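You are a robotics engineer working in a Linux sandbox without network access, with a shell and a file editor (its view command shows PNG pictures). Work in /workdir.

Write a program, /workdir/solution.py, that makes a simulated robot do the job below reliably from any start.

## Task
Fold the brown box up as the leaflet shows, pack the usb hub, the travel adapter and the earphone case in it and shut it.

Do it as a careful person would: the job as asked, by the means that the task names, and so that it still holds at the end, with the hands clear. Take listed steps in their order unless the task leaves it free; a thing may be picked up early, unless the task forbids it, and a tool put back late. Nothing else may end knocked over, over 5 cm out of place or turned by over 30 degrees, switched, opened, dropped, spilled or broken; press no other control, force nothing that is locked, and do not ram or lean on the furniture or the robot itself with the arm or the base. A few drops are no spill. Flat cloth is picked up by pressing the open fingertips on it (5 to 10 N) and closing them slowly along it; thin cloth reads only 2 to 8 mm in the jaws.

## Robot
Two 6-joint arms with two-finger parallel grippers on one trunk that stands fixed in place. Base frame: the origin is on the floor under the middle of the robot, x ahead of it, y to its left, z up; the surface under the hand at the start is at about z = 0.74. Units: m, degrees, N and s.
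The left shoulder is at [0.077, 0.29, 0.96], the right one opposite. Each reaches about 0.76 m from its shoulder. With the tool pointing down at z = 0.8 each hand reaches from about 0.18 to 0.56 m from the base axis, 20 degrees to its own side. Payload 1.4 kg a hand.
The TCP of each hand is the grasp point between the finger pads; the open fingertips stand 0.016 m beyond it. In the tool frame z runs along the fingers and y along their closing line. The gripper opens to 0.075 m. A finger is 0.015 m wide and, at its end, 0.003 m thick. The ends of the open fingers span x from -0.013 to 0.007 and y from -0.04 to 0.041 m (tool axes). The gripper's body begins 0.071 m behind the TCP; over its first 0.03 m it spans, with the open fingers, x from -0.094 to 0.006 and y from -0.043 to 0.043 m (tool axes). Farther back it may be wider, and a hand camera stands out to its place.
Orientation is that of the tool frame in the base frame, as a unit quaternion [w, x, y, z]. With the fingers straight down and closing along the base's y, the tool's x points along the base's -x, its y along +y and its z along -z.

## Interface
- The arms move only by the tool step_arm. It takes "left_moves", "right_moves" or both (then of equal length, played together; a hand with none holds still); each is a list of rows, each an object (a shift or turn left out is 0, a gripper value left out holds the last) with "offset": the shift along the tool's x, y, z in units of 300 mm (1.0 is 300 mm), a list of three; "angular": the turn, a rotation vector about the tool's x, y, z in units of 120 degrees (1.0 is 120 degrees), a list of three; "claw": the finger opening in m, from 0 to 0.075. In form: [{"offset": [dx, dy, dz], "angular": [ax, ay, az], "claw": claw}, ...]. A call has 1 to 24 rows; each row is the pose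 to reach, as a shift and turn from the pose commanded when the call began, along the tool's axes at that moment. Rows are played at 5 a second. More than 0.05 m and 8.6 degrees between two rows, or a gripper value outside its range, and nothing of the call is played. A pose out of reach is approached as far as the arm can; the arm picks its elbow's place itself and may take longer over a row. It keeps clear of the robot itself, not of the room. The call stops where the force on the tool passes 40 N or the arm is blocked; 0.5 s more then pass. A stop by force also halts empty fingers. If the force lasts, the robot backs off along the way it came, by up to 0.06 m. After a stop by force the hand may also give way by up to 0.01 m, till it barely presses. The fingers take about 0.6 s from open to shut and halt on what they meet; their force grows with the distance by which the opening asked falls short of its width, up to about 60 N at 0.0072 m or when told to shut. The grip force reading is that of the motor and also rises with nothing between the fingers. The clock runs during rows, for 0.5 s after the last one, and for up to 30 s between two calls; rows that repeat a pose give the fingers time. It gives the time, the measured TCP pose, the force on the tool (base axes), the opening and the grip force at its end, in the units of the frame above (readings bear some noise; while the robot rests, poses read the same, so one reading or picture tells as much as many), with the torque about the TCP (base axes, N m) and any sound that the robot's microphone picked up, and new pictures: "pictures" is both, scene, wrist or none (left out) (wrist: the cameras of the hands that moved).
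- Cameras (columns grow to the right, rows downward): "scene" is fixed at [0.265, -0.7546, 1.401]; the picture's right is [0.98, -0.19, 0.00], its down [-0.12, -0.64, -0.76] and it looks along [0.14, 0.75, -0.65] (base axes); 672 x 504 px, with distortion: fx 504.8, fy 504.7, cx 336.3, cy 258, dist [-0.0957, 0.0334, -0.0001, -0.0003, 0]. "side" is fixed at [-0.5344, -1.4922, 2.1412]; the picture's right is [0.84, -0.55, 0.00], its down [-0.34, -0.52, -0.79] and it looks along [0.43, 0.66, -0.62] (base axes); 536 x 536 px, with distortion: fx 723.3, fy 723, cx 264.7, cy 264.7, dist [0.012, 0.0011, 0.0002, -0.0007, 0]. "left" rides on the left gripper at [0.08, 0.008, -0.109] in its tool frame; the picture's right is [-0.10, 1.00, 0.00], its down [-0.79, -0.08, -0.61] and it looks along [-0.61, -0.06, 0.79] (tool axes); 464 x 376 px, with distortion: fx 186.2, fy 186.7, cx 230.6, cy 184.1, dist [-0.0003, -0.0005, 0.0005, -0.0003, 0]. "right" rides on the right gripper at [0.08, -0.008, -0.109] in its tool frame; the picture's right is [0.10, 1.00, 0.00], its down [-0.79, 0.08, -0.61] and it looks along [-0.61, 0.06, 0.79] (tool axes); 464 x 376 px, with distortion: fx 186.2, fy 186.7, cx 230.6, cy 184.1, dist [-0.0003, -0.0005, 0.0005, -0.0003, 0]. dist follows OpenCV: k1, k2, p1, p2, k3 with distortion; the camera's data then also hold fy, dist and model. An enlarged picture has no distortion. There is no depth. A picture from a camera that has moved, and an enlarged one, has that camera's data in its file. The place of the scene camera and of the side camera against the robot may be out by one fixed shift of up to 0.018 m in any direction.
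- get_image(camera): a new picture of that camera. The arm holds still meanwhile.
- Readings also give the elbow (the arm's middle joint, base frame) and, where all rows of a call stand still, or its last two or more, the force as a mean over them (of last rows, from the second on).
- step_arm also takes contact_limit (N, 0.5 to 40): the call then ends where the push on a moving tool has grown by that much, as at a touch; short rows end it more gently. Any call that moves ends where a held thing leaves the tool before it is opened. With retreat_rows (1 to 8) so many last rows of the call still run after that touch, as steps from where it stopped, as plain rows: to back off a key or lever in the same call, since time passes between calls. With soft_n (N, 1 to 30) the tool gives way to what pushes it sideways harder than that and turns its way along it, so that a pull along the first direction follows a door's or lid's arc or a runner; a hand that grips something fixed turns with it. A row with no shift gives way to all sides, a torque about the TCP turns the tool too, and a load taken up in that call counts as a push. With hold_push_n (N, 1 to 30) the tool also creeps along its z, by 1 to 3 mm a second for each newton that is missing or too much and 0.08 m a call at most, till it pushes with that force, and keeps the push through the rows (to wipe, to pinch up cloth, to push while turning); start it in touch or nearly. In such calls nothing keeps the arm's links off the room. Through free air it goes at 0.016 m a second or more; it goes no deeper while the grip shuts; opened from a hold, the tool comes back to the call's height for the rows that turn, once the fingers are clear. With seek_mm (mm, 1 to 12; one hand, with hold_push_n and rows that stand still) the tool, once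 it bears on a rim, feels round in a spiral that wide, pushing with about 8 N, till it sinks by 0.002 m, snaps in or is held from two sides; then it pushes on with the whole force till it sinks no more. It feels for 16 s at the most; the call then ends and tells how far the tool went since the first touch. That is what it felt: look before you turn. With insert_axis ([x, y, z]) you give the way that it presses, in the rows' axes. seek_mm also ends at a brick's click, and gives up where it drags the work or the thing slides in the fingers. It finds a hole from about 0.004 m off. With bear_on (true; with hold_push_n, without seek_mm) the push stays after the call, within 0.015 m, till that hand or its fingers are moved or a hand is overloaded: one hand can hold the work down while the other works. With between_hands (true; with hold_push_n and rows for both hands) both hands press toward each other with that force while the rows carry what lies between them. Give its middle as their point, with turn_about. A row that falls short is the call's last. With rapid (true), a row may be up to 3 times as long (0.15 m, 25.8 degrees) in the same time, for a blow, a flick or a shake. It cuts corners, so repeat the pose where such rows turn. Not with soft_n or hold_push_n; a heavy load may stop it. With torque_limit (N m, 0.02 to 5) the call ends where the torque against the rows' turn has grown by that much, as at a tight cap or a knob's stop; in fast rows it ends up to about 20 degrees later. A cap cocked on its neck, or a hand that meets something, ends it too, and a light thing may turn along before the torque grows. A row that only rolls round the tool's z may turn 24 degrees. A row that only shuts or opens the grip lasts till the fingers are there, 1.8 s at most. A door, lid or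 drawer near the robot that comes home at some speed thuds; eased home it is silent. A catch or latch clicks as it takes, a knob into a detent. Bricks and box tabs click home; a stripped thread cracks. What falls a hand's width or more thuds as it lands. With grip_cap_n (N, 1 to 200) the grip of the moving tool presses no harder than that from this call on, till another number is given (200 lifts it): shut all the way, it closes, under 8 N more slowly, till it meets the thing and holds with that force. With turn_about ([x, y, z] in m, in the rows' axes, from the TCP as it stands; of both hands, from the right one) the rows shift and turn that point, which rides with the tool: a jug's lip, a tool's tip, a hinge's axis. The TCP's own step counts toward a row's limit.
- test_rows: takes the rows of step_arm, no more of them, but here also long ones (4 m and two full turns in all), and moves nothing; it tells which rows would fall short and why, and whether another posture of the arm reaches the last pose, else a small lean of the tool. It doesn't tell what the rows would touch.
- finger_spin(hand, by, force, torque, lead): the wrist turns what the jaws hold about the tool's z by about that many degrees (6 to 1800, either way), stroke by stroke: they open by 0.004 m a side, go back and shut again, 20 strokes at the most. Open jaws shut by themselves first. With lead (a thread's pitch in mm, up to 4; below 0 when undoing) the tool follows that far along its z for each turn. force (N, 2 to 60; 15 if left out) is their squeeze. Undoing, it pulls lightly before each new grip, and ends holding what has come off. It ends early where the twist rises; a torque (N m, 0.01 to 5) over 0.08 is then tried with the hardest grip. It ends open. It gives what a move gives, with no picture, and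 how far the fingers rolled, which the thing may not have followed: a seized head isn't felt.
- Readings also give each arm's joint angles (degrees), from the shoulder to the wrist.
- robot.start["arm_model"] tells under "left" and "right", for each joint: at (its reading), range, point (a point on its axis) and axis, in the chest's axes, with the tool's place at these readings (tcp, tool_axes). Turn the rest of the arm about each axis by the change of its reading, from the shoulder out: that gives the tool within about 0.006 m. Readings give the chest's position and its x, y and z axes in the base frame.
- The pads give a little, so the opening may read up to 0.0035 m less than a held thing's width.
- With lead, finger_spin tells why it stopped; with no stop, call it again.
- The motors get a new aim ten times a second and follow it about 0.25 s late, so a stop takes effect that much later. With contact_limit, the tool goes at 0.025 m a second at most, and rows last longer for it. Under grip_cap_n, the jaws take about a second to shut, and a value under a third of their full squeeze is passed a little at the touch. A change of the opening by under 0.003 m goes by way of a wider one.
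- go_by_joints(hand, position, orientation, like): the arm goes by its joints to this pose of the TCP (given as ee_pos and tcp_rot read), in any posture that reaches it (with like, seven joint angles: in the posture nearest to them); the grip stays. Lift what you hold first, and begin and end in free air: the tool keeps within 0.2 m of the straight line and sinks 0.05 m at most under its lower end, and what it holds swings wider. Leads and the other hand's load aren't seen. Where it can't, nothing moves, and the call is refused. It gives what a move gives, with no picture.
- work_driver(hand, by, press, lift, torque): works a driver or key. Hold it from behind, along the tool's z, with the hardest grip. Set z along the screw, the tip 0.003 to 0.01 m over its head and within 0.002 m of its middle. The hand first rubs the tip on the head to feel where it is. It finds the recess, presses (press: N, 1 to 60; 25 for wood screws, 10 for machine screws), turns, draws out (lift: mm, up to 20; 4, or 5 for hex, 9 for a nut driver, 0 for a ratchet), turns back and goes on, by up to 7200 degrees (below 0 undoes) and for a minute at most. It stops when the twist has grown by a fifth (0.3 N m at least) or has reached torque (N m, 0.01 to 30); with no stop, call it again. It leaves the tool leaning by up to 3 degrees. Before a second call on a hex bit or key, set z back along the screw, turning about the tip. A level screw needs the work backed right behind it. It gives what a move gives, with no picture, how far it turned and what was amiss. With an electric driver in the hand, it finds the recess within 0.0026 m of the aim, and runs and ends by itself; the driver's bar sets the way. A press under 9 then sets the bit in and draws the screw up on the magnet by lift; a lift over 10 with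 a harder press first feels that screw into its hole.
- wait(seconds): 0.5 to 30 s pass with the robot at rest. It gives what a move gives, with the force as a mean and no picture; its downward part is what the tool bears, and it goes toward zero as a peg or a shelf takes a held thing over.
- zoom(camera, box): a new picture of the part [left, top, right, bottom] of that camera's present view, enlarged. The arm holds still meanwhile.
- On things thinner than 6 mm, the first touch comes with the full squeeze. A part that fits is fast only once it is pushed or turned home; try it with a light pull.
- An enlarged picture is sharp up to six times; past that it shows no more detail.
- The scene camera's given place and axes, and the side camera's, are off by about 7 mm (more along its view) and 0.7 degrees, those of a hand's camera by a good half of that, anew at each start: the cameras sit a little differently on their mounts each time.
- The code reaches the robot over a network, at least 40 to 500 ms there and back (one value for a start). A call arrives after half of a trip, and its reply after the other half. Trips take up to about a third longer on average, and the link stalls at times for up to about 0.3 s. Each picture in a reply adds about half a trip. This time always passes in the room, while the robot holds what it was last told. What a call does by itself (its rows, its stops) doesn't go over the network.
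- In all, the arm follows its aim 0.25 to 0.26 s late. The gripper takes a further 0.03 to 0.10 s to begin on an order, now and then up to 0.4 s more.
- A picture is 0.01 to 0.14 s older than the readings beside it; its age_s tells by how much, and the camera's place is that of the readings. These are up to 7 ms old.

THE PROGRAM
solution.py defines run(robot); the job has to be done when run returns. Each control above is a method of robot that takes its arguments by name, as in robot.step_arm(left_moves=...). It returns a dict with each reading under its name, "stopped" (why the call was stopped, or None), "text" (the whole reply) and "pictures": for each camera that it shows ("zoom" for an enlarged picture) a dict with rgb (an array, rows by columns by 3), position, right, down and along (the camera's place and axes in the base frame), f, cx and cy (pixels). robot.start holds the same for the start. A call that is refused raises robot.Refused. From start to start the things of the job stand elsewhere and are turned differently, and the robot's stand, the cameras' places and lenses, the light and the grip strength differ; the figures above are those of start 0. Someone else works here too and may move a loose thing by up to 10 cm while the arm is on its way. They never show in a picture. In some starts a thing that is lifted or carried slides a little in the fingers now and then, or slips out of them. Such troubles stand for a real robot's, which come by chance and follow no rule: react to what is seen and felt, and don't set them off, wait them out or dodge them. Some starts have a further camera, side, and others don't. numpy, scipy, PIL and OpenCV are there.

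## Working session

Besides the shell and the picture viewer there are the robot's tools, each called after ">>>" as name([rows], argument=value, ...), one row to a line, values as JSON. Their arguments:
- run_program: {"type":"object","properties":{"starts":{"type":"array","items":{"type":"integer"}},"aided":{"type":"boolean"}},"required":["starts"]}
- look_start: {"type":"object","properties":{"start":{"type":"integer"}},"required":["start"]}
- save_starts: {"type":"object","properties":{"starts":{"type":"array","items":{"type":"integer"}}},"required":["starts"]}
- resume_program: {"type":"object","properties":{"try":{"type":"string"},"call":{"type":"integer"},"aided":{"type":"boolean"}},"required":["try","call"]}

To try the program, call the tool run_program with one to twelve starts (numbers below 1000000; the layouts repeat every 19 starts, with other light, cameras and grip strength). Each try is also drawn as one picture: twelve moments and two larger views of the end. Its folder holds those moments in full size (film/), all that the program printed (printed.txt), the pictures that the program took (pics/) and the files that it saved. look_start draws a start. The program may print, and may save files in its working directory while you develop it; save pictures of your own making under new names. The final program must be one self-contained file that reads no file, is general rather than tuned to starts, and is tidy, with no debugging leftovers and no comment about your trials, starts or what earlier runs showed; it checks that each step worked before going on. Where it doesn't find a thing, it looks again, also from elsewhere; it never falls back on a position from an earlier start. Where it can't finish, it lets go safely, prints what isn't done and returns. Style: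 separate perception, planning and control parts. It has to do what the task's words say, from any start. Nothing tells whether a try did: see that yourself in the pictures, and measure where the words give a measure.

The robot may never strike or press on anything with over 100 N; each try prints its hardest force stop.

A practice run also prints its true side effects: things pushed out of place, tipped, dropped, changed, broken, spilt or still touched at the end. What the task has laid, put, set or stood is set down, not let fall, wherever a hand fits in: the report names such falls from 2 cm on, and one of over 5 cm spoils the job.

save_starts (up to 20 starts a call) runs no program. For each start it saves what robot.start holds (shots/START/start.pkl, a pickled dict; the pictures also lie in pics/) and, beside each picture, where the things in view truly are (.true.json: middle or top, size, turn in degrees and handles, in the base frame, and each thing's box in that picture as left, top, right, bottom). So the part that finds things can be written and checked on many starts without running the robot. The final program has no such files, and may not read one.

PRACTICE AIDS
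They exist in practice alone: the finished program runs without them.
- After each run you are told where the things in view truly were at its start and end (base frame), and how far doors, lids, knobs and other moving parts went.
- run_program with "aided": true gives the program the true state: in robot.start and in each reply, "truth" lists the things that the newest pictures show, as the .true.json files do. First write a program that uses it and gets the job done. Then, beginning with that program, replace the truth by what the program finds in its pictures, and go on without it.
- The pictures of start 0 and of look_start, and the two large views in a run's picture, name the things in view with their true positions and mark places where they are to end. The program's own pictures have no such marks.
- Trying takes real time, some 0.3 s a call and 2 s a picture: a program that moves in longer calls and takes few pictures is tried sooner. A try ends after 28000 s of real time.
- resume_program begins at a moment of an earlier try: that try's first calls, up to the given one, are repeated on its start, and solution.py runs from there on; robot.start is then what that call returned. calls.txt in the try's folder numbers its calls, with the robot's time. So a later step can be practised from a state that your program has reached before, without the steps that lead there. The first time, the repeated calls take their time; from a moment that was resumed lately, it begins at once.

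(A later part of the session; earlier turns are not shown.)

```bash
cd /workdir; cat src/g_fold.py; cat dev/harness.py; cat dev/rep.py; cat dev/replay.py; cat dev/st.py; cat src/build.py
```

```text
class Folder(Worker):
    """The single folds."""

    def bite(self, hand, crease, R, behind, down, inward):
        """One finger pins the card behind the crease; the other takes the flat panel's edge and levers it up.

        Gives how far behind the crease the finger was, and whether the edge stayed in the jaws."""
        arms, c = self.arms, crease
        wide = min(75, c.length + behind + 7)
        flat, roll, span, held = -np.degrees(3 / wide), 32, None, False

        def jaws(angle, width, z=2):
            return self.pose(np.r_[(c.point - behind * c.out)[:2], z] + c.along(angle) * width / 2, c.turn(angle) @ R)

        def load(angle, width, force, outer=0.0, pull=0.0):
            lever = c.along(angle) * width / 2
            return self.push(-UP * force * (1 - outer) - c.out * pull, -lever) + self.push(-UP * force * outer, lever)
        arms.follow({hand: jaws(flat, wide, 14)}, claw={hand: wide * MM}, grip_cap_n=200)
        try:
            arms.follow({hand: [jaws(flat, wide, 3), (jaws(flat, wide), load(0, wide, 5, 0.5)),
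                                (jaws(flat, wide), load(0, wide, down, 0.25))]}, 0.004)
            arms.follow({hand: [(jaws(flat, wide - 8), load(0, wide, down, 0.25, inward))]},
                        claw={hand: (c.length - 14) * MM}, rest=6, grip_cap_n=13)
            span = arms.width(hand) / MM
            arms.follow({hand: [(jaws(a, span - a / 12), load(a, span, down, -0.06, inward))
                                for a in np.linspace(2, roll, 7)]}, turn=2.6, rest=0, carrying=True)
            held = arms.width(hand) > (c.length - 5) * MM and arms.reply[hand + "_gripper_force"] > 2
            if held:
                arms.wait(2)
            arms.follow({hand: [(jaws(roll, span), load(roll, span, down)), (jaws(roll, wide), load(roll, wide, down / 2))]},
                        0.008, 5, claw={hand: wide * MM})
        except Trouble as trouble:
            held = None if "force" in str(trouble) else False
        arms.follow({hand: [jaws(flat if span is None else roll, wide), jaws(flat, wide, 24)]}, 0.008, claw={hand: wide * MM})
        arms.follow({hand: jaws(flat, wide, 60)}, 0.03, rest=2)
        return span and span - c.length, held

    def prise(self, hand, crease, R, least, inward=3, view=None):
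        """Bite at a flat panel till its edge stands off the table by this angle, as seen from the view or from above."""
        behind, down, home, wide = 13, 22, self.box.state[:3].copy(), min(75, crease.length + 20)
        above = np.r_[(crease.point + crease.out * (wide / 2 - 13))[:2], 60], R, wide * MM
        self.stand_by(OTHER[hand])
        for _ in range(9):
            if self.box.doubt(crease.name) > 4:
                self.look_from(hand, *(view or above))
            if self.box.angle(crease.name) >= least:
                return
            if np.abs((self.box.state[:3] - home) / (0.014, 0.02, 6)).max() > 1:
                self.place_box(home)
                self.stand_by(OTHER[hand])
            if self.arms.aim(hand).gap(self.pose(*above[:2]))[0] > 0.02 or self.arms.width(hand) < 0.04:
                self.look_from(hand, *above)
            was, held = self.bite(hand, crease, R, behind, down, inward)
            self.box.expect(crease.name, max(self.box.angle(crease.name), 18 if held else 8), 9)
            if held is None:
                down = max(17, down - 2)
            elif not held and was is not None and was > -8:
                behind = np.clip(behind + np.clip(8.5 - was, -2.5, 2.5), 7, 17)
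        raise Trouble("the %s doesn't come off the table" % crease.name)

    def sweep(self, hand, crease, R, top, anchor):
        """The outer finger of the open jaws carries a raised panel over to this angle. Gives the angle that it felt.

        It pushes toward the anchor where the card is held, so that the card doesn't swing round that."""
        arms, c, gap, radius, start = self.arms, crease, 45, crease.length - 13, self.box.angle(crease.name)
        inward = -R[:, 1] * np.sign(R[:, 1] @ c.out) * gap / 2
        slant = np.clip((anchor - c.point) @ c.axis / 140, -0.45, 0.45) * c.axis

        def at(point, force):
            return self.pose(point + inward, R), self.push(force - slant * (force @ c.out), -inward)

        def edge(angle):
            return np.maximum(c.point + c.along(angle) * c.length - c.face(angle) * 1.5 - UP * 15, (-1e3, -1e3, 0))

        def onto(angle):
            return c.point + c.along(angle) * radius - c.face(angle) * np.interp(angle, (90, 180), (1.5, 3.5))
        first = start if start > 33 else 0
        self.travel({hand: at(edge(first) + c.out * 10 + UP * 8, 0 * UP)[0]}, gap * MM)
        self.box.expect(c.name, sprung(top), 25)
        if first:
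            arms.follow({hand: at(edge(first) + c.out * 6, 0 * UP)[0]}, 0.006)
        else:
            arms.follow({hand: [at(edge(0) + c.out * 9, 0 * UP), at(edge(0) + c.out * 7, -UP), at(edge(0), -UP - c.out),
                                at(edge(0), -UP - c.out * 5)]}, 0.004)
        if first < 70:
            arms.follow({hand: [at(edge(a), c.face(a) * c.moment(a - first) / c.length
                                   - c.along(a) * np.interp(a, (45, 75), (3 if first else 4, 0)))
                                for a in np.arange(max(first, 16), 77, 5)]}, 0.008, rest=0)
        angle, bias = max(90, first + 15), np.zeros(3)
        for _ in range(12):
            force = c.face(angle) * c.moment(angle) / radius * np.clip((angle - first) / 45, 0, 1)
            arms.follow({hand: [at(onto(angle), force + bias)]}, 0.005)
            miss = self.finger(hand, c.out) - onto(angle)
            felt = angle + np.degrees(np.arctan2(miss @ c.face(angle), radius + miss @ c.along(angle)))
            if felt > top - 2 or top <= 90:
                break
            bias += c.face(angle) * (angle == top) - 0.13 * (miss - c.axis * (miss @ c.axis))
            bias *= min(1, 8 / np.linalg.norm(bias))
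            angle = min(top, max(angle, felt + 16))
        arms.wait(4 if top > 90 else 1)
        arms.follow({hand: [at(onto(angle), force * 0.7)]
                     + [at(onto(a) + c.out * 2, 0 * UP) for a in np.linspace(angle - 20, 0.5 * angle, 5)]}, 0.012)
        return felt

    def fold(self, hand, crease, R, least, top, holder, measure, staged=False):
        """Fold a panel past its place, at first to the angle top, till it stays at least at this angle.

        If staged, it is only stood up at first, and measured anew."""
        highest = top + 11
        for _ in range(6):
            before = self.box.angle(crease.name)
            self.look_from(hand, (*crease.point[:2], 75), R, 0.045)
            self.hold(OTHER[hand], *holder, 21, 2 * crease.out)
            felt = self.sweep(hand, crease, R, 90 if staged and before < 33 else top, vec(*holder[0]))
            self.box.expect(crease.name, sprung(felt), 25)
            measure()
            angle = self.box.angle(crease.name)
            if angle >= least:
                return
            if angle < before + 5 < 38:
                break
            if angle > least - 14:
                top = min(highest, felt + (least + 2.5 - angle) / KEPT)
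        raise Trouble("the %s doesn't stay up" % crease.name)

    def clamp(self, hand, k):
        """Pinch a side from above and hold it upright."""
        angle = self.box.angle(END[k] + " side")
        R = ry(k * (90 - angle)) @ rx(-38 * SIDE[hand]) @ rz(-90 * SIDE[hand]) @ DOWN
        pose = self.pose((k * (81.5 + 30 * np.cos(np.radians(angle))), 48 * SIDE[hand], 33), R)
        self.travel({hand: pose}, 0.034)
        self.arms.settle(hand)
        self.arms.grip(hand, 0.0, rows=6, grip_cap_n=25)
        if self.arms.width(hand) < 0.0008:
            raise Trouble("the jaws missed the side")
        self.arms.follow({hand: [(pose, self.push(-10 * UP))]})

    def swing_ear(self, hand, k, name, top):
        """The shut fingers push an ear of an upright side round, into the box."""
        end, start = SIDE[hand], min(self.box.angle(name), 30) - 7
        c = Crease(name, (k * 81.5, end * 83.3, 13), (0, end, 0), 58, 46, (-k, 0, 0))

        def way(angle, off):
            R = (ry(-k * np.interp(angle, (60, 130), (0, 5))) @ rx(-end * np.interp(angle, (60, 130), (15, 27)))
                 @ rz(60 * end) @ DOWN)
            n = c.face(angle)
            return self.pose(c.point + c.along(angle) * 42 - n * (off + 6.5 * abs(n @ R[:, 0]) + 2 * abs(n @ R[:, 1])), R)
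        self.travel({hand: way(start - 8, 13.5).shifted(0.06 * UP)})
        self.look(hand)
        self.arms.follow({hand: way(start - 8, 13.5)})
        self.box.either(({name: sprung(top)}, 6), ({name: start + 7}, 20))
        self.arms.follow({hand: [(way(a, 1.5), self.push(c.face(a) * c.moment(a) / 42))
                                 for a in np.linspace(start, top, 12)]}, 0.012)
        self.arms.wait(4)
        self.arms.follow({hand: [way(a, 13.5) for a in np.linspace(top, 85, 5)]}, 0.012)

    def wall_finger(self, y, z, lean, gap=0, force=(0, 0)):
        """The left hand with its inner finger at this place in the box's middle plane."""
        R = rx(-lean) @ DOWN
        half = R[:, 1] * gap / 2
        return self.pose(vec(0, y, z) + half, R), self.push((0, *force), -half)

    def roll_wall(self):
        """Raise the front wall from its end, turn the inner wall over the ears and pinch the two together."""
        arms, at, bias = self.arms, self.wall_finger, np.zeros(2)
        angles = vec(*map(self.box.angle, FRONT_FLAT[0]))
        y, z = wall_point(*angles)
        flat = angles[0] < 20 and angles.sum() < 50
        self.travel({"left": at(y + 17, z + 12, 30, 0 if flat else 48)[0]}, 0.0 if flat else 0.048)
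        self.box.either(FRONT_SPRUNG, FRONT_FLAT, FRONT_LOCKED)
        if flat:
            arms.follow({"left": [at(y + 13, z, 30), at(y + 6, z, 30)]}, 0.005)
            arms.settle("left", 0.0015, 1)
            arms.follow({"left": [at(y, z, 30, 0, (-1, 0)), at(y - 2, z + 1, 30, 0, (-3, 0))]
                         + [at(*p, 30, 0, f) for *p, f in [(183, 18, (-3, 0.3)), (172, 35, (-2, 0.3)), (152, 50, (-1.5, 0)),
                                                           (120, 58, (-1.5, 0))] if p[1] > z + 5]}, 0.006)
            arms.follow({"left": [at(120, 60, 32, 48, (-1.5, 0))]}, 0.01, claw={"left": 0.048})
            arms.follow({"left": [at(104, 70, 32, 48, (-1.5, 0)), at(88, 72, 32, 48, (-1.5, -0.5))]}, 0.006)
            over = [(76, 69), (65, 64)]
        else:
            arms.follow({"left": [at(y + 8, z + 2, 30, 48), at(y, z, 30, 48, (-1, 0))]}, 0.006)
            over = [wall_point(*angles + (vec(76, 30, 74) - angles) * t) for t in (0.2, 0.4, 0.6, 0.8)]
        for y, z, lean, gap, force in [(*p, 29, 48, (-1.5, -0.7)) for p in over] + [
                (58, 57, 22, 48, (-1.5, -1.5)), (56, 51, 18, 47, (-1, -2)), (56, 45, 14, 45, (-1, -2.5)),
                (60, 36, 9, 40, (-1, -3)), (67, 28, 3, 30, (-1, -3))]:
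            arms.follow({"left": [at(y, z, lean, gap, bias + force)]}, 0.004, 3, claw={"left": gap * MM})
            miss = self.finger("left", (0, -1, 0))[1:] - (y, z)
            bias = vec(bias[0] - 0.15 * miss[0], np.clip(bias[1] - 0.3 * miss[1], -4, 2))
        arms.follow({"left": [at(72, 23, 0, 22, (0, -3))]}, 0.006, claw={"left": 0.02}, rest=2)
        arms.follow({"left": [at(78, 21, 0, 10, (0, -4))]}, 0.006, claw={"left": 0.0}, grip_cap_n=200, rest=10)
        if not 0.005 < arms.width("left") < 0.014:
            raise Trouble("the front wall isn't rolled in")

    def click_wall(self):
        """While the left jaws keep the rolled wall together, the right hand presses its tabs home."""
        arms, R = self.arms, rx(45) @ rz(-45) @ DOWN

        def loose(y, z, gap, turn):
            lean = ry(turn) @ DOWN
            return self.pose(vec(0, y, z) + lean[:, 1] * gap / 2, lean)
        arms.grip("left", 0.013)
        arms.follow({"left": loose(76, 26, 13, 20)}, turn=3)
        arms.follow({"left": loose(78, 26, 10, 20)}, claw={"left": 0.0095}, rest=4)
        self.travel({"right": self.pose((-62, 0, 80), R)})
        y = self.finger("left")[1] + 6
        arms.follow({"right": self.pose((-62, y, 68), R)})
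        for force in (15, 20, 24, 27, 30):
            if arms.clicks >= 2:
                break
            try:
                arms.follow({"right": [(self.pose((-62, y, 52), R), self.push(-force * UP))]}, 0.004, rest=4)
            except Trouble:
                continue
        arms.follow({"right": [self.pose(p, R) for p in ((-62, y, 54), (-62, y, 70), (-62, 0, 90))]}, 0.012)
        arms.grip("left", 0.03)
        arms.follow({"left": [loose(83, 42, 0, 20), loose(83, 62, 0, 10), loose(83, 90, 0, 0)]}, 0.015, slack=0.03, rest=2)

    def raise_back(self):
        """Pull the lid up by its near wing, so that the back wall's crease yields and the lid's doesn't."""
        arms, x = self.arms, -77.2 - 31 * np.cos(np.radians(self.box.angle("near wing")))

        def turned(angle):
            return rx(np.interp(angle, (20, 70), (12, -1))) @ rz(90) @ DOWN

        def at(angle, pull):
            point = lid_point(angle, angle * 0.1, 133, 29, x - angle / 25)
            out = unit(point - (x, -86.5, 0))
            return (self.pose(point, turned(angle)),
                    self.push(out * pull + vec(0, out[2], -out[1]) * crease_moment(167, angle) / 170))
        start = self.box.angle("back wall"), self.box.angle("lid")
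        self.look_from("right", lid_point(*start, 133, 75, x), turned(start[0]), 0.026)
        self.hold("left", (-20, 5, 3), rx(-43) @ rz(-90) @ DOWN, 14)
        arms.follow({"right": self.pose(lid_point(*start, 133, 29, x), turned(start[0]))})
        arms.grip("right", 0.0, rows=6, grip_cap_n=12)
        if arms.width("right") < 0.0008:
            raise Trouble("the jaws missed the wing")
        self.box.either(LID_RAISED, ({"back wall": 8, "lid": 0}, 8))
        arms.follow({"right": [at(a, 2.5) for a in np.linspace(start[0] + 10, 83, 7)]}, 0.015, slack=0.025, carrying=True)
        arms.wait(3)
        arms.follow({"right": [at(a, 1) for a in (65, 45)]}, 0.015, slack=0.025)
        arms.grip("right", 0.02, grip_cap_n=200)
        tip = arms.aim("right")
        arms.follow({"right": tip.shifted(-0.05 * tip.R[:, 2] + 0.02 * self.box.frame.R[:, 1])})

    def close_lid(self):
        """The right hand brings the lid over from behind; the left one holds the box, then tucks the flap in."""
        arms, steep, mild = self.arms, rx(-57) @ DOWN, rx(-24) @ DOWN

        def left(pull):
            return self.pose((0, 83, 52), steep), self.push((0, -pull, -16))

        def right(wall, lid, along, more=0.0, forward=0.0):
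            a = np.radians(wall + lid)
            force = vec(0, np.sin(a), np.cos(a)) * (max(crease_moment(155, lid), 64) / along + more)
            return (self.pose(lid_point(wall, lid, along), rx(np.interp(lid, (0, 60), (50, 30))) @ DOWN),
                    self.push(force + (0, forward, 0)))

        def tuck(y, force):
            return self.pose((0, y, 63), mild), self.push((0, *force))

        def lid_angle():
            _, y, z = self.finger("right")
            return 90 - np.degrees(np.arctan2(z - 52.4, y + 86.5))
        self.look_from("left", (0, 100, 95), rx(-40) @ DOWN)
        self.hold("left", (0, 83, 53), steep, 16)
        behind = rx(50) @ DOWN
        self.travel({"right": self.pose((0, -345, 150), behind)})
        arms.follow({"right": self.pose((0, -320, 40), behind)}, 0.03)
        self.box.either(LID_SPRUNG, LID_AJAR, LID_SHUT)
        arms.follow({"right": [(self.pose((0, -200, 36), behind), self.push((0, 1, 0))), right(50, 0, 40)],
                     "left": [left(2)]}, 0.012)
        arms.follow({"right": [right(65, 0, 40), right(80, 5, 40), right(88, 12, 40)], "left": [left(3)]}, 0.008)
        arms.follow({"right": [right(89, a, 40, 0, 0.5) for a in (30, 45, 55)], "left": [left(2)]}, 0.004)
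        arms.follow({"right": [right(89, 60, 60, 0, 1), right(89, 64, 85, 0, 1.5), right(89, 64, 80)]}, 0.005)
        arms.follow({"left": [self.pose(p, steep) for p in ((0, 83, 54), (0, 90, 62), (0, 125, 64))]
                     + [self.pose((0, 125, 63), mild)]}, 0.012)
        arms.follow({"right": [right(89, 73, 80)]}, 0.004)
        arms.follow({"left": [tuck(102, (0, 0)), tuck(86, (-2, 0))],
                     "right": [right(89, 73, 80), right(89, 72, 80, 0.5, 1)]}, 0.005)
        arms.follow({"left": [tuck(72, (-3.5, 0))], "right": [right(88, 71, 80, 1, 1.5)]}, 0.004)
        for more in (3, 5, 7):
            arms.follow({"right": [right(88, 82, 80, more, 1.5)], "left": [tuck(72, (-3.5, 1))]}, 0.004, rest=3)
            if lid_angle() > 79.5:
                break
        arms.follow({"left": [self.pose((0, 100, 68), mild)], "right": [right(89, 84, 80, 3, 0.5)]}, 0.008)
        for more in (3, 6, 9):
            arms.follow({"right": [right(89, 90, 80, more)]}, 0.004, rest=4)
            if lid_angle() > 88.5:
                break
        arms.follow({h: [arms.aim(h), arms.aim(h).shifted(0.008 * UP), arms.aim(h).shifted(0.07 * UP)] for h in HANDS})
import sol,pickle,time,traceback,copy,os
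from sol import *
np.set_printoptions(precision=1,suppress=True,linewidth=250)
SHORT={'near side':'Ns','far side':'Fs','near front ear':'Nfe','far front ear':'Ffe','near back ear':'Nbe','far back ear':'Fbe','front wall':'fw','wall top':'top','inner wall':'in','back wall':'bw','lid':'lid','near wing':'Nw','far wing':'Fw','flap':'flap'}
def tname(k): return 'brown box '+k.replace('near','right').replace('far','left').replace('wing','lid wing').replace('flap','lid flap')
class Spy:
    def __init__(s,robot):
        s._r=robot; s.start=robot.start; s.Refused=robot.Refused; s.n=0; s.truth={}; s.fresh=set(); s.clock=0; s.f=open('log.txt','w'); s.note(robot.start)
    def log(s,*a): print('[%d %.0f]'%(s.n,s.clock),*a,file=s.f,flush=True)
    def note(s,r):
        s.clock=r.get('clock',s.clock)
        if r.get('truth'): s.fresh=set()
        for t in r.get('truth',[]): s.truth[t['name']]=t; s.fresh.add(t['name'])
        for l in r['text'].split('\n'):
            if not l.startswith(('left_','right_','chest','clock','left joints','right joints','stops so','a new pic','taken')) and 'of its own' not in l and l.strip(): s.log('  MSG',l[:170])
    def __getattr__(s,k):
        def f(**a):
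            try: r=getattr(s._r,k)(**a)
            except s.Refused as e: s.log('  REFUSED',k,e); raise
            s.n+=1; s.note(r); return r
        return f
def boxline(job):
    b=job.box; r=job.robot; t=r.truth.get('brown box'); o='%.0f %.0f %.1f'%(b.state[0]*1000,b.state[1]*1000,b.state[2])
    if t: o+=' (%.0f %.0f %.0f)'%(t['centre'][0]*1000,t['centre'][1]*1000,t['yaw']%360-180)
    for k,v in SHORT.items():
        tr=r.truth[tname(k)]['now'] if tname(k) in r.fresh else None; key=(round(b.angle(k)/2),tr and round(tr/2))
        if (abs(b.angle(k))>2 or abs(tr or 0)>2) and job.said.get(k)!=key: o+=' %s=%.0f'%(v,b.angle(k))+('' if tr is None else '(%.0f)'%tr)
        job.said[k]=key
    return o
class Logged(Job):
    def picture(s,hand):
        p=Job.picture(s,hand); s.pics.append(dict(n=s.robot.n,hand=hand,q=p.joints,w=s.arms.width(hand),box=copy.deepcopy(s.box),items=[(i.state,i.foot) for i in s.items],errors=p.model.errors.copy(),truth={k:s.robot.truth[k] for k in s.robot.fresh})); return p
    def look(s,hand):
        Job.look(s,hand); s.robot.log(' look',hand[0],boxline(s),'a%d/%.2f'%FIT[-1])
    def bite(s,*a):
        r=Job.bite(s,*a); s.robot.log(' bite',a[1].name,'behind %.1f'%a[3],r); return r
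    def sweep(s,*a):
        r=Job.sweep(s,*a); s.robot.log(' sweep',a[1].name,'top %.0f felt %.0f'%(a[3],r)); return r
    def drag(s,goal): s.robot.log(' drag',goal*[1000,1000,1]); Job.drag(s,goal)
    def let_go(s): s.robot.log(' LET GO',' <- '.join(l.strip().split('\n')[0].split(',',1)[-1] for l in traceback.format_exc().split('File')[::-1][:4]),traceback.format_exc().strip().split('\n')[-1][:120]); Job.let_go(s)
    def find(s,item): s.robot.log(' FIND',item.name); Job.find(s,item)
    def itemline(s,i):
        t=s.robot.truth.get(i.name); return '%s %s'%(i.name[:3],i.state*[1000,1000,1])+(' (%.0f %.0f %.0f z%.0f)'%(t['centre'][0]*1000,t['centre'][1]*1000,t['yaw'],t['centre'][2]*1000-740) if t else '')
    def move_item(s,item,m):
        g=m.grasp; R=(item.frame*g.pose).R
        s.robot.log(' move',s.itemline(item),g.hand[0],'head %.0f lean %.0f open %.0f'%(heading(R),np.degrees(np.arccos(-R[2,2])),g.opening*1000),'to',m.goal*[1000,1000,1])
        Job.move_item(s,item,m); s.robot.log('  now',s.itemline(item))
FIT=[(0,0)]; _fit=sol.fit_box
def fit_spy(*a):
    r=_fit(*a); FIT.append(r[3:]); return r
sol.fit_box=fit_spy
def loadjob(f):
    job=pickle.load(open(f,'rb'))
    for m in job.arms.model.values(): m.upright=m.chain(np.zeros(6))
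    for b in (job.box,job.planner and job.planner.ready):
        if b and not hasattr(b,'cases'): b.cases=()
    return job
def save(job,name):
    r=job.robot; job.robot=job.arms.robot=None; job.n=r.n
    pickle.dump(job,open(name,'wb')); job.robot=job.arms.robot=r
def drive(robot,last=99,resume=None,extra=None):
    r=Spy(robot); t0=time.time()
    if resume:
        job=loadjob(resume); job.robot=job.arms.robot=r; r.n=job.n; job.arms.reply=robot.start if 'left_ee_pos' in robot.start else job.arms.reply
    else:
        job=Logged(r); job.said={}; job.pics=[]; job.next=0
    if extra: extra(job)
    steps=job.steps()
    try:
        while job.next<min(last,len(steps)):
            name,step=steps[job.next]; r.log('STEP',job.next,name,'real %.0f cpu %.0f'%(time.time()-t0,time.process_time()))
            job.attempt(step); job.next+=1
            if job.next==1: r.log(' station',job.station*1000,boxline(job),*[job.itemline(i) for i in job.items])
            save(job,'at_%d.pkl'%r.n)
        r.log('END real %.0f'%(time.time()-t0)); print('ok',r.n)
    except Exception as e:
        r.log('FAILED',traceback.format_exc()[-900:]); print('FAILED',name,repr(e)[:100])
        try: Job.let_go(job)
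        except Exception: pass
    save(job,'end.pkl'); return job
def trace(job,names,cams=('left',)):
    """picture + truth after every follow inside these methods"""
    a=job.arms; r=job.robot; follow=a.follow
    def f(ways,*x,**k):
        try: follow(ways,*x,**k)
        finally:
            st=[s.name for s in traceback.extract_stack()]
            if set(names)&set(st) and 'travel' not in st[-2:-1]:
                for c in cams: r.get_image(camera=c)
                t=r.truth['brown box']; o=''
                for h in HANDS:
                    if a.aim(h).p[2]<.9:
                        B=job.box.frame.inv(); o+=' %s %s e%s F%s w%.0f'%(h[0],(B*a.tip(h)).p*1000,(B.R@(a.tip(h).p-a.aim(h).p))*1000,np.round(B.R@a.force[h][:3]).astype(int),a.width(h)*1000)
                r.log('  T',o,'box %.0f %.0f %.0f z%.0f'%(t['centre'][0]*1000,t['centre'][1]*1000,t['yaw']%360-180,t['centre'][2]*1000-741),*['%s=%.0f'%(SHORT[k],r.truth[tname(k)]['now']) for k in job.watch if tname(k) in r.fresh])
    a.follow=f
    def undo(): del a.follow
    return undo
"""compact report of a batch: python rep.py 092 [-v]"""
import sys,glob,re
for d in sorted(glob.glob('/workdir/runs/%s_start*'%sys.argv[1]),key=lambda d:int(d.split('start')[1])):
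    try: L=open(d+'/log.txt').read().split('\n')
    except OSError: print(d,'no log'); continue
    steps=[]; cur=None; notes=[]
    for l in L:
        m=re.match(r'\[(\d+) (\d+)\] +(.*)',l)
        if not m: continue
        n,t,s=m.groups(); w=s.split()
        if w[0]=='STEP': cur=[w[1],'']; steps.append(cur)
        elif w[0]=='bite': cur[1]+='B' if 'True' in s else 'x' if 'None)' in s else 'b'
        elif w[0] in('sweep','drag','move','FIND'): cur[1]+={'sweep':'s','drag':'d','move':'m','FIND':'F'}[w[0]]
        elif w[0]=='LET': cur[1]+='!'; notes.append('%s@%s %s'%(cur[0],n,' '.join(re.findall(r'in (\w+)',s)[:4])+': '+s.split('Trouble:')[-1][-200:][:70]))
        elif w[0]=='MSG' and 'click' in s: cur[1]+='c'*s.count('click')
        elif w[0]=='MSG' and 'left the tool' not in s and 'passed its limit' not in s: notes.append('%s@%s %s'%(cur[0],n,s[4:80]))
        elif w[0]=='FAILED': notes.append('FAILED '+[x for x in L if x.strip()][-1][:100])
    print(d.split('/')[-1],'t',t,'n',n,'END' if any('] END' in l for l in L) else '...',' '.join(a+b for a,b in steps if b),'| last',steps[-1][0])
    for x in notes[:(99 if '-v' in sys.argv else 7)]: print('     ',x)
from harness import *
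import json,glob,sys,cv2
def picture(d,job,rec):
    f='%s/pics/%03d_%s'%(d,rec['n'],rec['hand']); shot=json.load(open(f+'.json')); shot['rgb']=cv2.imread(f+'.png')[...,::-1].copy()
    m=copy.copy(job.arms.model[rec['hand']]); m.errors=rec['errors']
    return Picture(shot,rec['hand'],rec['q'],rec['w'],m)
def truth(rec): return {k:rec['truth'][tname(k)]['now'] for k in CREASES if tname(k) in rec['truth']}
def get(run,n):
    d='/workdir/runs/'+run; job=loadjob(d+'/end.pkl'); rec=[r for r in job.pics if r['n']==n][0]; return job,rec,picture(d,job,rec)
def overlay(pic,things,name=None,scale=2):
    im=cv2.resize(pic.rgb[...,::-1],None,fx=scale,fy=scale); im=np.clip(im*(130/im.mean())**.7,0,255).astype(np.uint8)
    for t in things:
        for s in t.solids():
            c,_=cv2.findContours(pic.draw([s],pic.camera,scale),cv2.RETR_LIST,cv2.CHAIN_APPROX_NONE); cv2.drawContours(im,c,-1,(0,255,0),1)
    if name: cv2.imwrite('/workdir/pics/'+name,im)
    return im
from replay import *
for s in (2,7,8,11,12,16,17,18):
    d='/workdir/runs/096_start%d'%s; job=loadjob(d+'/end.pkl'); L=open(d+'/log.txt').read()
    n0=int(re.search(r'\[(\d+) \d+\] STEP 10',L)[1]); T={}
    for r in job.pics:
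        if r['n']<n0+12: T.update(truth(r))
    print(s,{SHORT[k]:round(v) for k,v in T.items() if 'side' in k or 'front ear' in k or 'inner' in k})
    part=L[L.index('STEP 10'):]; part=part[:part.index('STEP 11')] if 'STEP 11' in part else part
    o=[]
    for l in part.split('\n'):
        if ' look' in l: o.append(l.split()[0]+' '+' '.join(l.split()[4:10])+' '+' '.join(re.findall(r'(?:fw|top|in|Fs|Ns)=\S+',l)))
        elif 'blocked' in l: o.append('X')
        elif 'click' in l and 'MSG' in l: o.append(l.split()[0]+'CLICK')
        elif 'LET GO' in l: o.append('!!\n  ')
    print('  ',' | '.join(o)[:900])
import glob,sys
parts=[open(f).read().rstrip()+'\n' for f in sorted(glob.glob('/workdir/src/[a-z]_*.py'))]
open(sys.argv[1] if len(sys.argv)>1 else '/workdir/dev/sol.py','w').write('\n\n'.join(parts))
```

```bash
cd /workdir/dev; timeout -s INT 120 python -u st.py; python rep.py 096; ls /workdir/runs/096_start2; cat /workdir/dev/geo.py | head -60; cat /workdir/dev/dry.py
```

```text
2 {'in': 12, 'Ns': 85, 'Nfe': 89, 'Ffe': 82, 'Fs': 84}
   [402 379 16 0.8 (383 19 1) Fs=85(84) | [405 376 17 1.0 (383 19 1)  | X | X | X | [456 368 22 2.0 (372 26 3) Fs=86(86) fw=52(52) top=34(35) in=78(76) | !!
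   | [463 367 22 2.0 (372 26 3) top=43(35) in=74(76) | [469 383 20 1.7 (390 23 2) top=46(35) in=75(76) | [473 385 18 1.3 (390 23 2) Ns=85(85) in=75(76) | X | X | X | [519 376 20 2.0 (381 23 3) fw=55(52) top=24(37) in=90(76) | !!
   | [526 376 20 1.8 (381 23 3) top=34(37) in=87(76) | [532 379 20 1.1 (386 23 2) Ns=86(85) top=47(37) in=88(76) | [536 381 22 0.8 (386 23 2) Ns=85(85) Fs=88(85) top=46(37) in=90(76) | [569CLICK | [579 382 27 0.4 (387 30 1) Ns=84(89) Fs=89(89) fw=90(90) top=78(78) in=101(101)
7 {'in': 12, 'Ns': 86, 'Nfe': 87, 'Fs': 85, 'Ffe': 83}
   [410 384 51 0.9 (389 54 1)  | [413 382 52 1.0 (389 54 1)  | !!
   | [443 385 51 0.7 (389 54 2) fw=-3(22) top=-4(3) in=11(69) | [446 381 30 1.3 (389 54 2) Ns=88(86) fw=-11(22) top=30(3) in=44(69) | !!
   | [474 385 50 1.1 (389 55 2) fw=19(24) top=29(3) in=47(69) | [477 384 49 1.2 (389 55 2) Ns=87(86) top=30(3)
8 {'in': 13, 'Nfe': 84, 'Ffe': 84, 'Ns': 87, 'Fs': 86}
   [388 393 46 -1.1 (386 47 -1)  | [391 391 47 -1.0 (386 47 -1) Ns=87(87) | [432CLICK | X | [441 394 52 -2.7 (386 53 -2) Ns=88(90) Fs=89(90) fw=90(90) top=78(79) in=101(100)
11 {'in': 20, 'Nfe': 85, 'Ffe': 84, 'Ns': 91, 'Fs': 86}
   [444 388 48 -0.3 (400 48 -1)  | [447 386 49 -0.1 (400 48 -1) Fs=87(86) | X | X | X | X | [499 387 -15 -0.9 (380 -14 -1) Fs=87(89) fw=89(90) top=19(59) in=55(120) | !!
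   | [510 347 36 2.3 (355 62 1) Fs=88(86) fw=90(52) top=-9(34) in=21(79) | [516 379 72 0.3 (393 76 0) Ns=90(91) Fs=87(86) fw=90(50) in=9(78) | [522 387 57 -0.2 (402 57 -1) Ns=92(91) top=-3(34) in=12(78) | [526 390 62 -0.4 (402 57 -1) Ns=90(91) Fs=87(86) top=-19(34) in=-11(78) | !!
   | File in look_from  | File in look  | Job.look(s,hand);   | File in look 
12 {'in': 19, 'Ns': 84, 'Nfe': 84, 'Fs': 86, 'Ffe': 82}
   [437 389 55 -0.5 (392 56 0)  | [440 387 54 -0.1 (392 56 0)  | [475CLICK | X | [484 392 60 -0.9 (394 61 -1) Ns=85(89) Fs=88(90) fw=90(90) top=78(78) in=101(101)
16 {'in': 12, 'Ns': 87, 'Nfe': 88, 'Fs': 85, 'Ffe': 82}
   [419 392 19 0.3 (401 23 1)  | [422 390 21 0.5 (401 23 1) Ns=88(87) | X | X | X | [476 388 19 0.7 (398 23 1) Fs=86(85) fw=49(52) top=54(36) in=59(76) | !!
   | [483 388 19 0.8 (398 23 1) fw=49(52) top=56(36) in=59(76) | [486 387 16 0.7 (398 23 1) fw=50(52) in=60(76) | X | X | X | [529 384 8 1.2 (394 13 2) top=46(37) in=69(76) | !!
   | [536 383 8 1.3 (394 13 2) top=53(37) in=65(76) | [539 383 6 1.4 (394 13 2) top=52(37) in=66(76) | X | X | X | [585 372 6 3.1 (383 11 4) fw=54(52) top=30(38) in=85(76)
17 {'Ns': 87, 'Nfe': 86, 'Fs': 84, 'in': 20, 'Ffe': 83}
   [416 382 44 1.1 (372 51 1)  | [419 379 45 0.9 (372 51 1)  | X | X | X | X | [483 376 41 1.9 (366 49 3) Ns=88(87) Fs=85(84) fw=50(52) top=48(35) in=66(77) | !!
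   | [490 375 41 1.7 (366 49 3) top=49(35) in=64(77) | [496 385 49 1.2 (378 57 2)  | [500 388 49 1.2 (378 57 2)  | [530CLICK | X | [539 385 51 -0.5 (375 58 0) Ns=87(89) Fs=87(89) fw=90(90) top=78(79) in=101(100)
18 {'in': 8, 'Nfe': 85, 'Ffe': 84, 'Ns': 84, 'Fs': 84}
   [436 395 48 1.1 (399 54 1)  | [439 393 48 1.2 (399 54 1)  | [467CLICK | [477 396 52 0.4 (400 57 1) Ns=85(89) Fs=87(89) fw=90(90) top=78(79) in=101(100)
096_start2 t 1720 n 839 END 1mmmmd 3B 4bBsss 5dbBss 6d 10!d!dcc 11Bss 12bbBBs 13bBBs 14d 15mmm | last 17
      10@441 stopped in row 10 (right hand): the arm was blocked; the commanded pose is n
      10@444 stopped in row 15 (right hand): the arm was blocked; the commanded pose is n
      10@447 stopped in row 16 (right hand): the arm was blocked; the commanded pose is n
      10@456 lock_front attempt:  the tabs haven't clicked
      10@504 stopped in row 7 (right hand): the arm was blocked; the commanded pose is no
      10@507 stopped in row 15 (right hand): the arm was blocked; the commanded pose is n
      10@510 stopped in row 16 (right hand): the arm was blocked; the commanded pose is n
096_start6 t 237 n 117 ... 1mmmmd!d!d | last 1
      1@83 left hand out of reach, approached as far as the arm can: row 6 (row 6: the 
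      1@85 send play follow drag:  a pose is out of reach
      1@99 left hand out of reach, approached as far as the arm can: row 6 (row 6: the 
      1@101 send play follow drag:  a pose is out of reach
      1@115 left hand out of reach, approached as far as the arm can: row 7 (row 7: the 
      FAILED sol.Trouble: a pose is out of reach
096_start7 t 1108 n 494 ... 1mmmmd 3B 4bBsss 5dbxBss 6d 10!! | last 10
      10@432 roll_wall lock_front attempt:  the front wall isn't rolled in
      10@463 roll_wall lock_front attempt:  the front wall isn't rolled in
      FAILED sol.Trouble: the front wall isn't rolled in
096_start8 t 1492 n 708 END 1mmd 3B 4bBsss 5dbBBss 6d 10cc 11Bs 12bbBBss 13bbBbs 15mmm | last 17
      10@432 stopped in row 7 (right hand): the arm was blocked; the commanded pose is no
096_start9 t 179 n 112 ... 1mmmmd!d!d | last 1
      1@82 right hand out of reach, approached as far as the arm can: row 6 (row 6: the
      1@84 send play follow travel:  a pose is out of reach
      1@96 right hand out of reach, approached as far as the arm can: row 6 (row 6: the
      1@98 send play follow travel:  a pose is out of reach
      1@110 right hand out of reach, approached as far as the arm can: row 6 (row 6: the
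      FAILED sol.Trouble: a pose is out of reach
096_start11 t 1256 n 560 ... 1mmm!Fmd 3BB 4bBsss 5dbBsss 6d 10!dd! | last 10
      1@62 right hand out of reach, approached as far as the arm can: row 1 (row 1: the
      1@64 send grip move_item:  a pose is out of reach
      10@481 stopped in row 7 (right hand): the arm was blocked; the commanded pose is no
      10@484 stopped in row 14 (right hand): the arm was blocked; the commanded pose is n
      10@487 stopped in row 15 (right hand): the arm was blocked; the commanded pose is n
      10@490 stopped in row 14 (right hand): the arm was blocked; the commanded pose is n
      10@499 lock_front attempt:  the tabs haven't clicked
096_start12 t 2312 n 1186 ... 1mmmmdd 3BB 4bbBsss 5dbbBss 6d 10cc 11BBs 12bBBs 13dbBBs 15mmmmmmmmmmmmmm!mmmmmmmmmmmmmm!mmmmmmmmmmmmmm | last 15
      10@475 stopped in row 6 (right hand): the arm was blocked (hand on something outsid
      15@833 pack attempt the:  the items don't stay in the box
      15@1013 pack attempt the:  the items don't stay in the box
      FAILED sol.Trouble: the items don't stay in the box
096_start14 t 1019 n 456 ... 1mmmmmdd 3BB 4bBss 5dbBss 6d 7d 8!d!d | last 8
      8@385 fold_ear attempt:  the near front ear isn't folded in
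      8@421 fold_ear attempt:  the near front ear isn't folded in
      FAILED sol.Trouble: the near front ear isn't folded in
096_start15 t 997 n 433 ... 1mmd 3B 4bbBsss 5dbBss 6d 7d 8!d!d | last 8
      8@363 fold_ear attempt:  the near front ear isn't folded in
      8@397 fold_ear attempt:  the near front ear isn't folded in
      FAILED sol.Trouble: the near front ear isn't folded in
096_start16 t 1195 n 585 ... 1mmmmd 3B 4bBsss 5dbBss 6d 8! 10!! | last 10
      8@357 right hand out of reach, approached as far as the arm can: row 1 (row 1: the
      8@359 send grip fold_ear attempt:  a pose is out of reach
      10@461 stopped in row 7 (right hand): the arm was blocked; the commanded pose is no
      10@464 stopped in row 15 (right hand): the arm was blocked; the commanded pose is n
      10@467 stopped in row 16 (right hand): the arm was blocked; the commanded pose is n
      10@476 lock_front attempt:  the tabs haven't clicked
      10@514 stopped in row 7 (right hand): the arm was blocked; the commanded pose is no
096_start17 t 1590 n 771 END 1mmmmd 3BB 4bBs!dss 5dBsss 6d 10!dcc 11Bs 12bBBs 13bBBs 15mmm | last 17
      4@174 fold raise_side attempt:  the far side doesn't stay up
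      10@462 stopped in row 7 (right hand): the arm was blocked; the commanded pose is no
      10@468 stopped in row 6 (right hand): the arm was blocked; the commanded pose is no
      10@471 stopped in row 15 (right hand): the arm was blocked; the commanded pose is n
      10@474 stopped in row 16 (right hand): the arm was blocked; the commanded pose is n
      10@483 lock_front attempt:  the tabs haven't clicked
      10@530 stopped in row 7 (right hand): the arm was blocked (hand on something outsid
096_start18 t 1557 n 732 END 1mmmd 3B 4bBsss 5dxbbxBBss 6d 10cc 11BBss 12bbBs 13bBBs 15mmm | last 17
at_112.pkl
at_127.pkl
at_224.pkl
at_25.pkl
at_300.pkl
at_328.pkl
at_351.pkl
at_375.pkl
at_398.pkl
at_579.pkl
at_627.pkl
at_690.pkl
at_743.pkl
at_772.pkl
at_810.pkl
at_838.pkl
at_839.pkl
at_86.pkl
calls.txt
end.pkl
film
film.png
log.txt
pics
printed.txt
solution.py
from core import *
import pickle
SP=np.array([(0,0,0,-5,7,1,1),(0,-10,0,-28,13,1,1),(0,-35,6,-50,14,1,1),(0,-65,8,-60,12,1,1),(0,-92,8,-63,10,1,1),(0,-5,10,-62,17,1,1),(0,-10,30,-88,20,1,0),(0,0,0,-120,32,0,0),(0,0,0,-160,32,0,0),(0,55,0,-125,8,0,0),(0,90,0,-130,17,0,0),(0,-45,0,-100,20,0,0),
 (1,0,0,0,33,0,0),(1,0,0,36,33,0,0),(2,0,0,0,45,0,0),(2,35,0,0,35,0,0),(3,0,0,0,45,0,0),(3,-60,0,0,35,0,0),(3,-120,0,0,35,0,0)],float)
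_m=SP[:,5]>0
REAL=(np.r_[SP[:,0],SP[_m,0]].astype(int),np.r_[SP[:,1:4],SP[_m,1:4]*[1,-1,1]],np.r_[SP[:,4],SP[_m,4]],np.r_[SP[:,6],-SP[_m,6]])
*FIT,BODY=pickle.load(open('/workdir/dev/spheres.pkl','rb'))
def frames(m,q):
    tcp,p,a=m.chain(q); u=unit(p[3]-p[2])
    return [tcp*TIP,Pose(p[5],np.c_[a[4],cross(a[5],a[4]),a[5]]),Pose(p[4],np.c_[a[4],a[3],cross(a[4],a[3])]),Pose(p[3],np.c_[u,a[3],cross(u,a[3])])]
def balls(F,w,S):
    l,C,r,j=S; C=C+np.outer(j*w*500,vec(0,1,0))
    return np.array([F[k].p*1000+F[k].R@c for k,c in zip(l,C)]),r
def clearance(M,q,w):
    """real gap, fitted gap, body gap left, right (mm)"""
    F={h:frames(M[h],q[h]) for h in HANDS}; o=[]
    for S in (REAL,FIT):
        (a,r),(b,_)=[balls(F[h],w[h],S) for h in HANDS]
        o.append((np.linalg.norm(a[:,None]-b[None],axis=-1)-r[:,None]-r[None]).min())
    for c in (a,b):
        dx=c[:,0]-BODY[0]; dz=np.maximum(BODY[1]-c[:,2],c[:,2]-BODY[2])
        o.append((np.where((dx>0)&(dz>0),np.hypot(dx,dz),np.maximum(dx,dz))-r).min())
    return np.array(o)
_s=pickle.load(open('/workdir/shots/0/start.pkl','rb'))
M0={h:ArmModel(_s['arm_model'][h],vec(0,0,.96)) for h in HANDS}
def check(B,l,r,wl=0,wr=0):
    q={};s=''
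    for h,p in zip(HANDS,(l,r)):
        q[h],e=M0[h].solve(B*Pose(vec(*p[:3])*MM,p[3]),HOME_JOINTS,margin=0.05)
        s+=f"{h[0]} {np.degrees(q[h]).astype(int)}{' MISS %.0f'%(e*1000) if e>1e-3 else ''} "
    return s+str(clearance(M0,q,{'left':wl,'right':wr}).astype(int))
def worst(B,ls,rs,wl=0,wr=0):
    """least gaps over lists of poses; misses"""
    Q={};miss=0
    for h,ps in zip(HANDS,(ls,rs)):
        Q[h]=[]
        for p in ps:
            q,e=M0[h].solve(B*Pose(vec(*p[:3])*MM,p[3]),HOME_JOINTS,margin=0.05); Q[h].append(q); miss=max(miss,e)
    n=max(len(ls),len(rs))
    c=np.min([clearance(M0,{h:Q[h][min(i,len(Q[h])-1)] for h in HANDS},{'left':wl,'right':wr}) for i in range(n)],0)
    return f"{c.astype(int)}{' MISS %.0f'%(miss*1000) if miss>1e-3 else ''}"
import sys,glob
from harness import *
import geo
class DryArms(Arms):
    def links(s,h): return s.goal[h]
    def width(s,h): return s.w[h]
    def settle(s,*a,**k): pass
    def wait(s,t): s.t+=t
    def anchor(s): pass
    def claws(s,claw,cap):
        for h,w in (claw or {}).items(): s.w[h]=max(w,s.held) if cap and (cap<100 or s.held==.008) else w
    def grip(s,h,w,rows=4,**o): s.claws({h:w},o.get('grip_cap_n')); s.t+=rows/5+.8; s.calls+=1
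    def play(s,paths,forces,rest=1,touching=(),claw=None,**o):
        s.claws(claw,o.get('grip_cap_n')); n=max(map(len,paths.values())); s.t+=(n+1+rest)/5+.8; s.calls+=1; s.clicks+=any(f[-1][2]<-18 for f in forces.values())*2
        fr=[f for f in traceback.extract_stack() if 'sol.py' in f.filename and f.name not in('follow','attempt')]; where='/'.join(f.name for f in fr[-3:])+':%d'%fr[-1].lineno
        for i in range(n):
            q={h:paths[h][min(i,len(paths[h])-1)] if h in paths else s.goal[h] for h in HANDS}
            c=geo.clearance(s.model,q,s.w); old=s.worst.get(where,np.full(4,999.)); s.worst[where]=np.minimum(old,c)
        for h in paths:
            j=np.degrees(np.abs(np.diff([s.goal[h]]+paths[h],axis=0)).max())
            if j>24: print('   JUMP',where,h,round(j))
            s.goal[h],s.force[h]=paths[h][-1],forces[h][-1]
class Dry(Job):
    def look(s,h):
        s.arms.t+=.5; s.npics+=1
        if s.box.cases: s.box.either(s.box.cases[-1 if s.box.cases[0] in (LID_SPRUNG,FRONT_SPRUNG) else 0])
        s.box.cov=np.diag(np.minimum(np.diag(s.box.cov),4))
    def roll_wall(s): s.arms.held=.008; Job.roll_wall(s); s.arms.held=.003
    def picture(s,h): s.npics+=1
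    def bite(s,h,c,*a): s.arms.held=(c.length+9)*MM; r=Job.bite(s,h,c,*a); s.arms.held=.003; return r
    def sweep(s,h,c,R,top,a): return Job.sweep(s,h,c,R,top,a)+4
    def move_item(s,item,m):
        g=m.grasp; R=(item.frame*g.pose).R; way=carry(item,m,Relief(s.table,s.box,[i for i in s.items if i is not item],.01)); loc=np.degrees(np.arcsin(g.pose.R[2,1]))
        s.moves.append('%s:%s h%.0f l%.0f t%.0f r%.0f->%s z%.0f'%(item.name[0],g.hand[0],heading(R),np.degrees(np.arccos(-R[2,2])),(heading(g.pose.R)+45)%90-45,loc,'box' if m.foot else '%.2f,%.2f'%tuple(m.goal[:2]),max(p.p[2] for p in way)*1000-740))
        s.arms.held=g.width; Job.move_item(s,item,m); s.arms.held=.003
    def find(s,item): pass
    def attempt(s,a): a()
    def let_go(s): raise
sol.confirm_item=lambda *a:True
class Cal:
    def learn(s,*a): return None
def dry(job,steps=None,y=None,limit=(22,18,12,12)):
    job.__class__=Dry; a=job.arms; a.__class__=DryArms; a.w={h:0. for h in HANDS}; a.held=.003; a.t=0; a.calls=0; a.worst={}; job.npics=0; job.moves=[]; job.calibration=Cal()
    a.reply={**a.reply,'left_gripper_force':9,'right_gripper_force':9}
    if y is not None: job.station[:2]=STATION_X,y; job.planner=Planner(a.model,job.table,job.items,job.station)
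    S=job.steps(); t0=time.time()
    for i in steps or range(1,len(S)):
        if i=='ready': job.box=copy.deepcopy(job.planner.ready); continue
        try: S[i][1]()
        except Trouble as e: print('  TROUBLE',S[i][0],e,[f'{f.name}:{f.lineno}' for f in traceback.extract_tb(e.__traceback__)][-5:])
        for k,c in a.worst.items():
            if (c<limit).any(): print('   close',S[i][0],k,c.astype(int))
        a.worst={}
    print(' y %.3f'%job.station[1],'t %.0f calls %d pics %d cpu %.0f'%(a.t,a.calls,job.npics,time.time()-t0),' | '.join(job.moves))
if __name__=='__main__':
    for y in map(float,sys.argv[1:]): dry(loadjob(glob.glob('/workdir/runs/087_start0/at_*.pkl')[0]),y=y)
```

```bash
cd /workdir/runs; sed -n '/STEP 10/,/STEP 11/p' 096_start2/log.txt | cut -c1-220; echo; sed -n '/STEP 10/,/STEP 11/p' 096_start8/log.txt | cut -c1-220; ls /workdir/runs | tail -40; nproc
```

```text
[398 837] STEP 10 lock the front wall real 956 cpu 14
[402 846]  look l 379 16 0.8 (383 19 1) Fs=85(84) a167/0.99
[405 850]  look l 376 17 1.0 (383 19 1) Nbe=90 a209/0.95
[434 912]   MSG stopped in row 2 (left hand): the held thing left the tool; the commanded pose is now the measured one
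[438 917]   MSG stopped in row 1 (left hand): the held thing left the tool; the commanded pose is now the measured one
[441 922]   MSG stopped in row 10 (right hand): the arm was blocked; the commanded pose is now the measured one
[444 927]   MSG stopped in row 15 (right hand): the arm was blocked; the commanded pose is now the measured one
[447 933]   MSG stopped in row 16 (right hand): the arm was blocked; the commanded pose is now the measured one
[456 948]  look l 368 22 2.0 (372 26 3) Fs=86(86) Ffe=82(84) Nbe=90(88) Fbe=91(91) fw=52(52) top=34(35) in=78(76) a178/0.99
[456 948]  LET GO  line 1855, in lock_front <-  line 1775, in attempt <- Traceback (most recent call last): sol.Trouble: the tabs haven't clicked
[463 959]  look l 367 22 2.0 (372 26 3) top=43(35) in=74(76) a185/0.93
[463 959]  drag [388.  20.   0.]
[469 971]  look l 383 20 1.7 (390 23 2) top=46(35) in=75(76) a136/0.96
[473 977]  look l 385 18 1.3 (390 23 2) Ns=85(85) Nbe=90 in=75(76) a215/1.00
[494 1017]   MSG stopped in row 10 (left hand): the held thing left the tool; the commanded pose is now the measured one
[504 1036]   MSG stopped in row 7 (right hand): the arm was blocked; the commanded pose is now the measured one
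[507 1042]   MSG stopped in row 15 (right hand): the arm was blocked; the commanded pose is now the measured one
[510 1048]   MSG stopped in row 16 (right hand): the arm was blocked; the commanded pose is now the measured one
[519 1063]  look l 376 20 2.0 (381 23 3) Nbe=90(88) fw=55(52) top=24(37) in=90(76) a175/0.99
[519 1063]  LET GO  line 1855, in lock_front <-  line 1775, in attempt <- Traceback (most recent call last): sol.Trouble: the tabs haven't clicked
[526 1074]  look l 376 20 1.8 (381 23 3) top=34(37) in=87(76) a184/0.93
[526 1074]  drag [388.  20.   0.]
[532 1086]  look l 379 20 1.1 (386 23 2) Ns=86(85) top=47(37) in=88(76) a146/0.96
[536 1092]  look l 381 22 0.8 (386 23 2) Ns=85(85) Fs=88(85) Fbe=91 top=46(37) in=90(76) Nw=2(0) a245/1.00
[552 1120]   MSG stopped in row 3 (left hand): the held thing left the tool; the commanded pose is now the measured one
[559 1132]   MSG stopped in row 5 (left hand): the held thing left the tool; the commanded pose is now the measured one
[569 1152]   MSG heard: click, click
[570 1154]   MSG stopped in row 7 (left hand): the held thing left the tool; the commanded pose is now the measured one
[579 1169]  look l 382 27 0.4 (387 30 1) Ns=84(89) Fs=89(89) Nfe=86(90) Ffe=83(90) Fbe=91(90) fw=90(90) top=78(78) in=101(101) Nw=2 a200/1.00
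[579 1169] STEP 11 fold the flap real 1290 cpu 18

[384 824] STEP 10 lock the front wall real 946 cpu 14
[388 833]  look l 393 46 -1.1 (386 47 -1) a174/0.94
[391 837]  look l 391 47 -1.0 (386 47 -1) Ns=87(87) Nbe=88 Fbe=90 a216/0.96
[408 873]   MSG stopped in row 4 (left hand): the held thing left the tool; the commanded pose is now the measured one
[411 876]   MSG stopped in row 3 (left hand): the held thing left the tool; the commanded pose is now the measured one
[412 877]   MSG stopped (left hand): the held thing left the tool; the commanded pose is now the measured one
[417 882]   MSG stopped in row 5 (left hand): the held thing left the tool; the commanded pose is now the measured one
[432 916]   MSG heard: click, click
[432 916]   MSG stopped in row 7 (right hand): the arm was blocked; the commanded pose is now the measured one
[441 931]  look l 394 52 -2.7 (386 53 -2) Ns=88(90) Fs=89(90) Nfe=84(90) Ffe=84(90) Nbe=88(89) Fbe=90(90) fw=90(90) top=78(79) in=101(100) a204/1.00
[441 931] STEP 11 fold the flap real 1068 cpu 14
084_start13
084_start14
084_start15
084_start16
084_start17
084_start18
085_start3
086_start1
086_start12
086_start14
086_start16
086_start17
086_start4
086_start9
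087_start0
088_start0
089_start0
090_start0
091_start0
092_start0
092_start1
092_start10
092_start3
092_start4
092_start5
093_start4
094_start1
095_start0
096_start11
096_start12
096_start14
096_start15
096_start16
096_start17
096_start18
096_start2
096_start6
096_start7
096_start8
096_start9
2
```

```bash
cd /workdir; ls -t dev | head -70 | tr '\n' ' '; echo; grep -l "click" runs/*/calls.txt runs/*/printed.txt runs/*/log.txt 2>/dev/null | tr '\n' ' '; echo; sed -n '/STEP 10/,/STEP 11/p' runs/094_start1/log.txt | cut -c1-200 | head -70
```

```text
st.py outl.py replay.py __pycache__ exp.py sol.py dry.py corners.py harness.py v2.py views.txt views.py mos.py rep.py t.py ed.py exp_survey_old.py lay.py vz.py fold_ok1.py fold.py dbg.py core.py geo.py k.pkl spheres.pkl cl2.py clear2.pkl clear.pkl clear_a.pkl cl1.py reach.py calib.pkl mkcal.py t2.py cal.pkl vis.py ctl.py kin.py ortho.py e1.py lib0.py 
runs/060_start0/printed.txt runs/061_start0/printed.txt runs/062_start0/printed.txt runs/064_start0/printed.txt runs/065_start0/printed.txt runs/092_start1/printed.txt runs/096_start16/printed.txt runs/088_start0/log.txt runs/089_start0/log.txt runs/092_start0/log.txt runs/092_start1/log.txt runs/092_start10/log.txt runs/092_start3/log.txt runs/096_start11/log.txt runs/096_start12/log.txt runs/096_start16/log.txt runs/096_start17/log.txt runs/096_start18/log.txt runs/096_start2/log.txt runs/096_start8/log.txt 
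```

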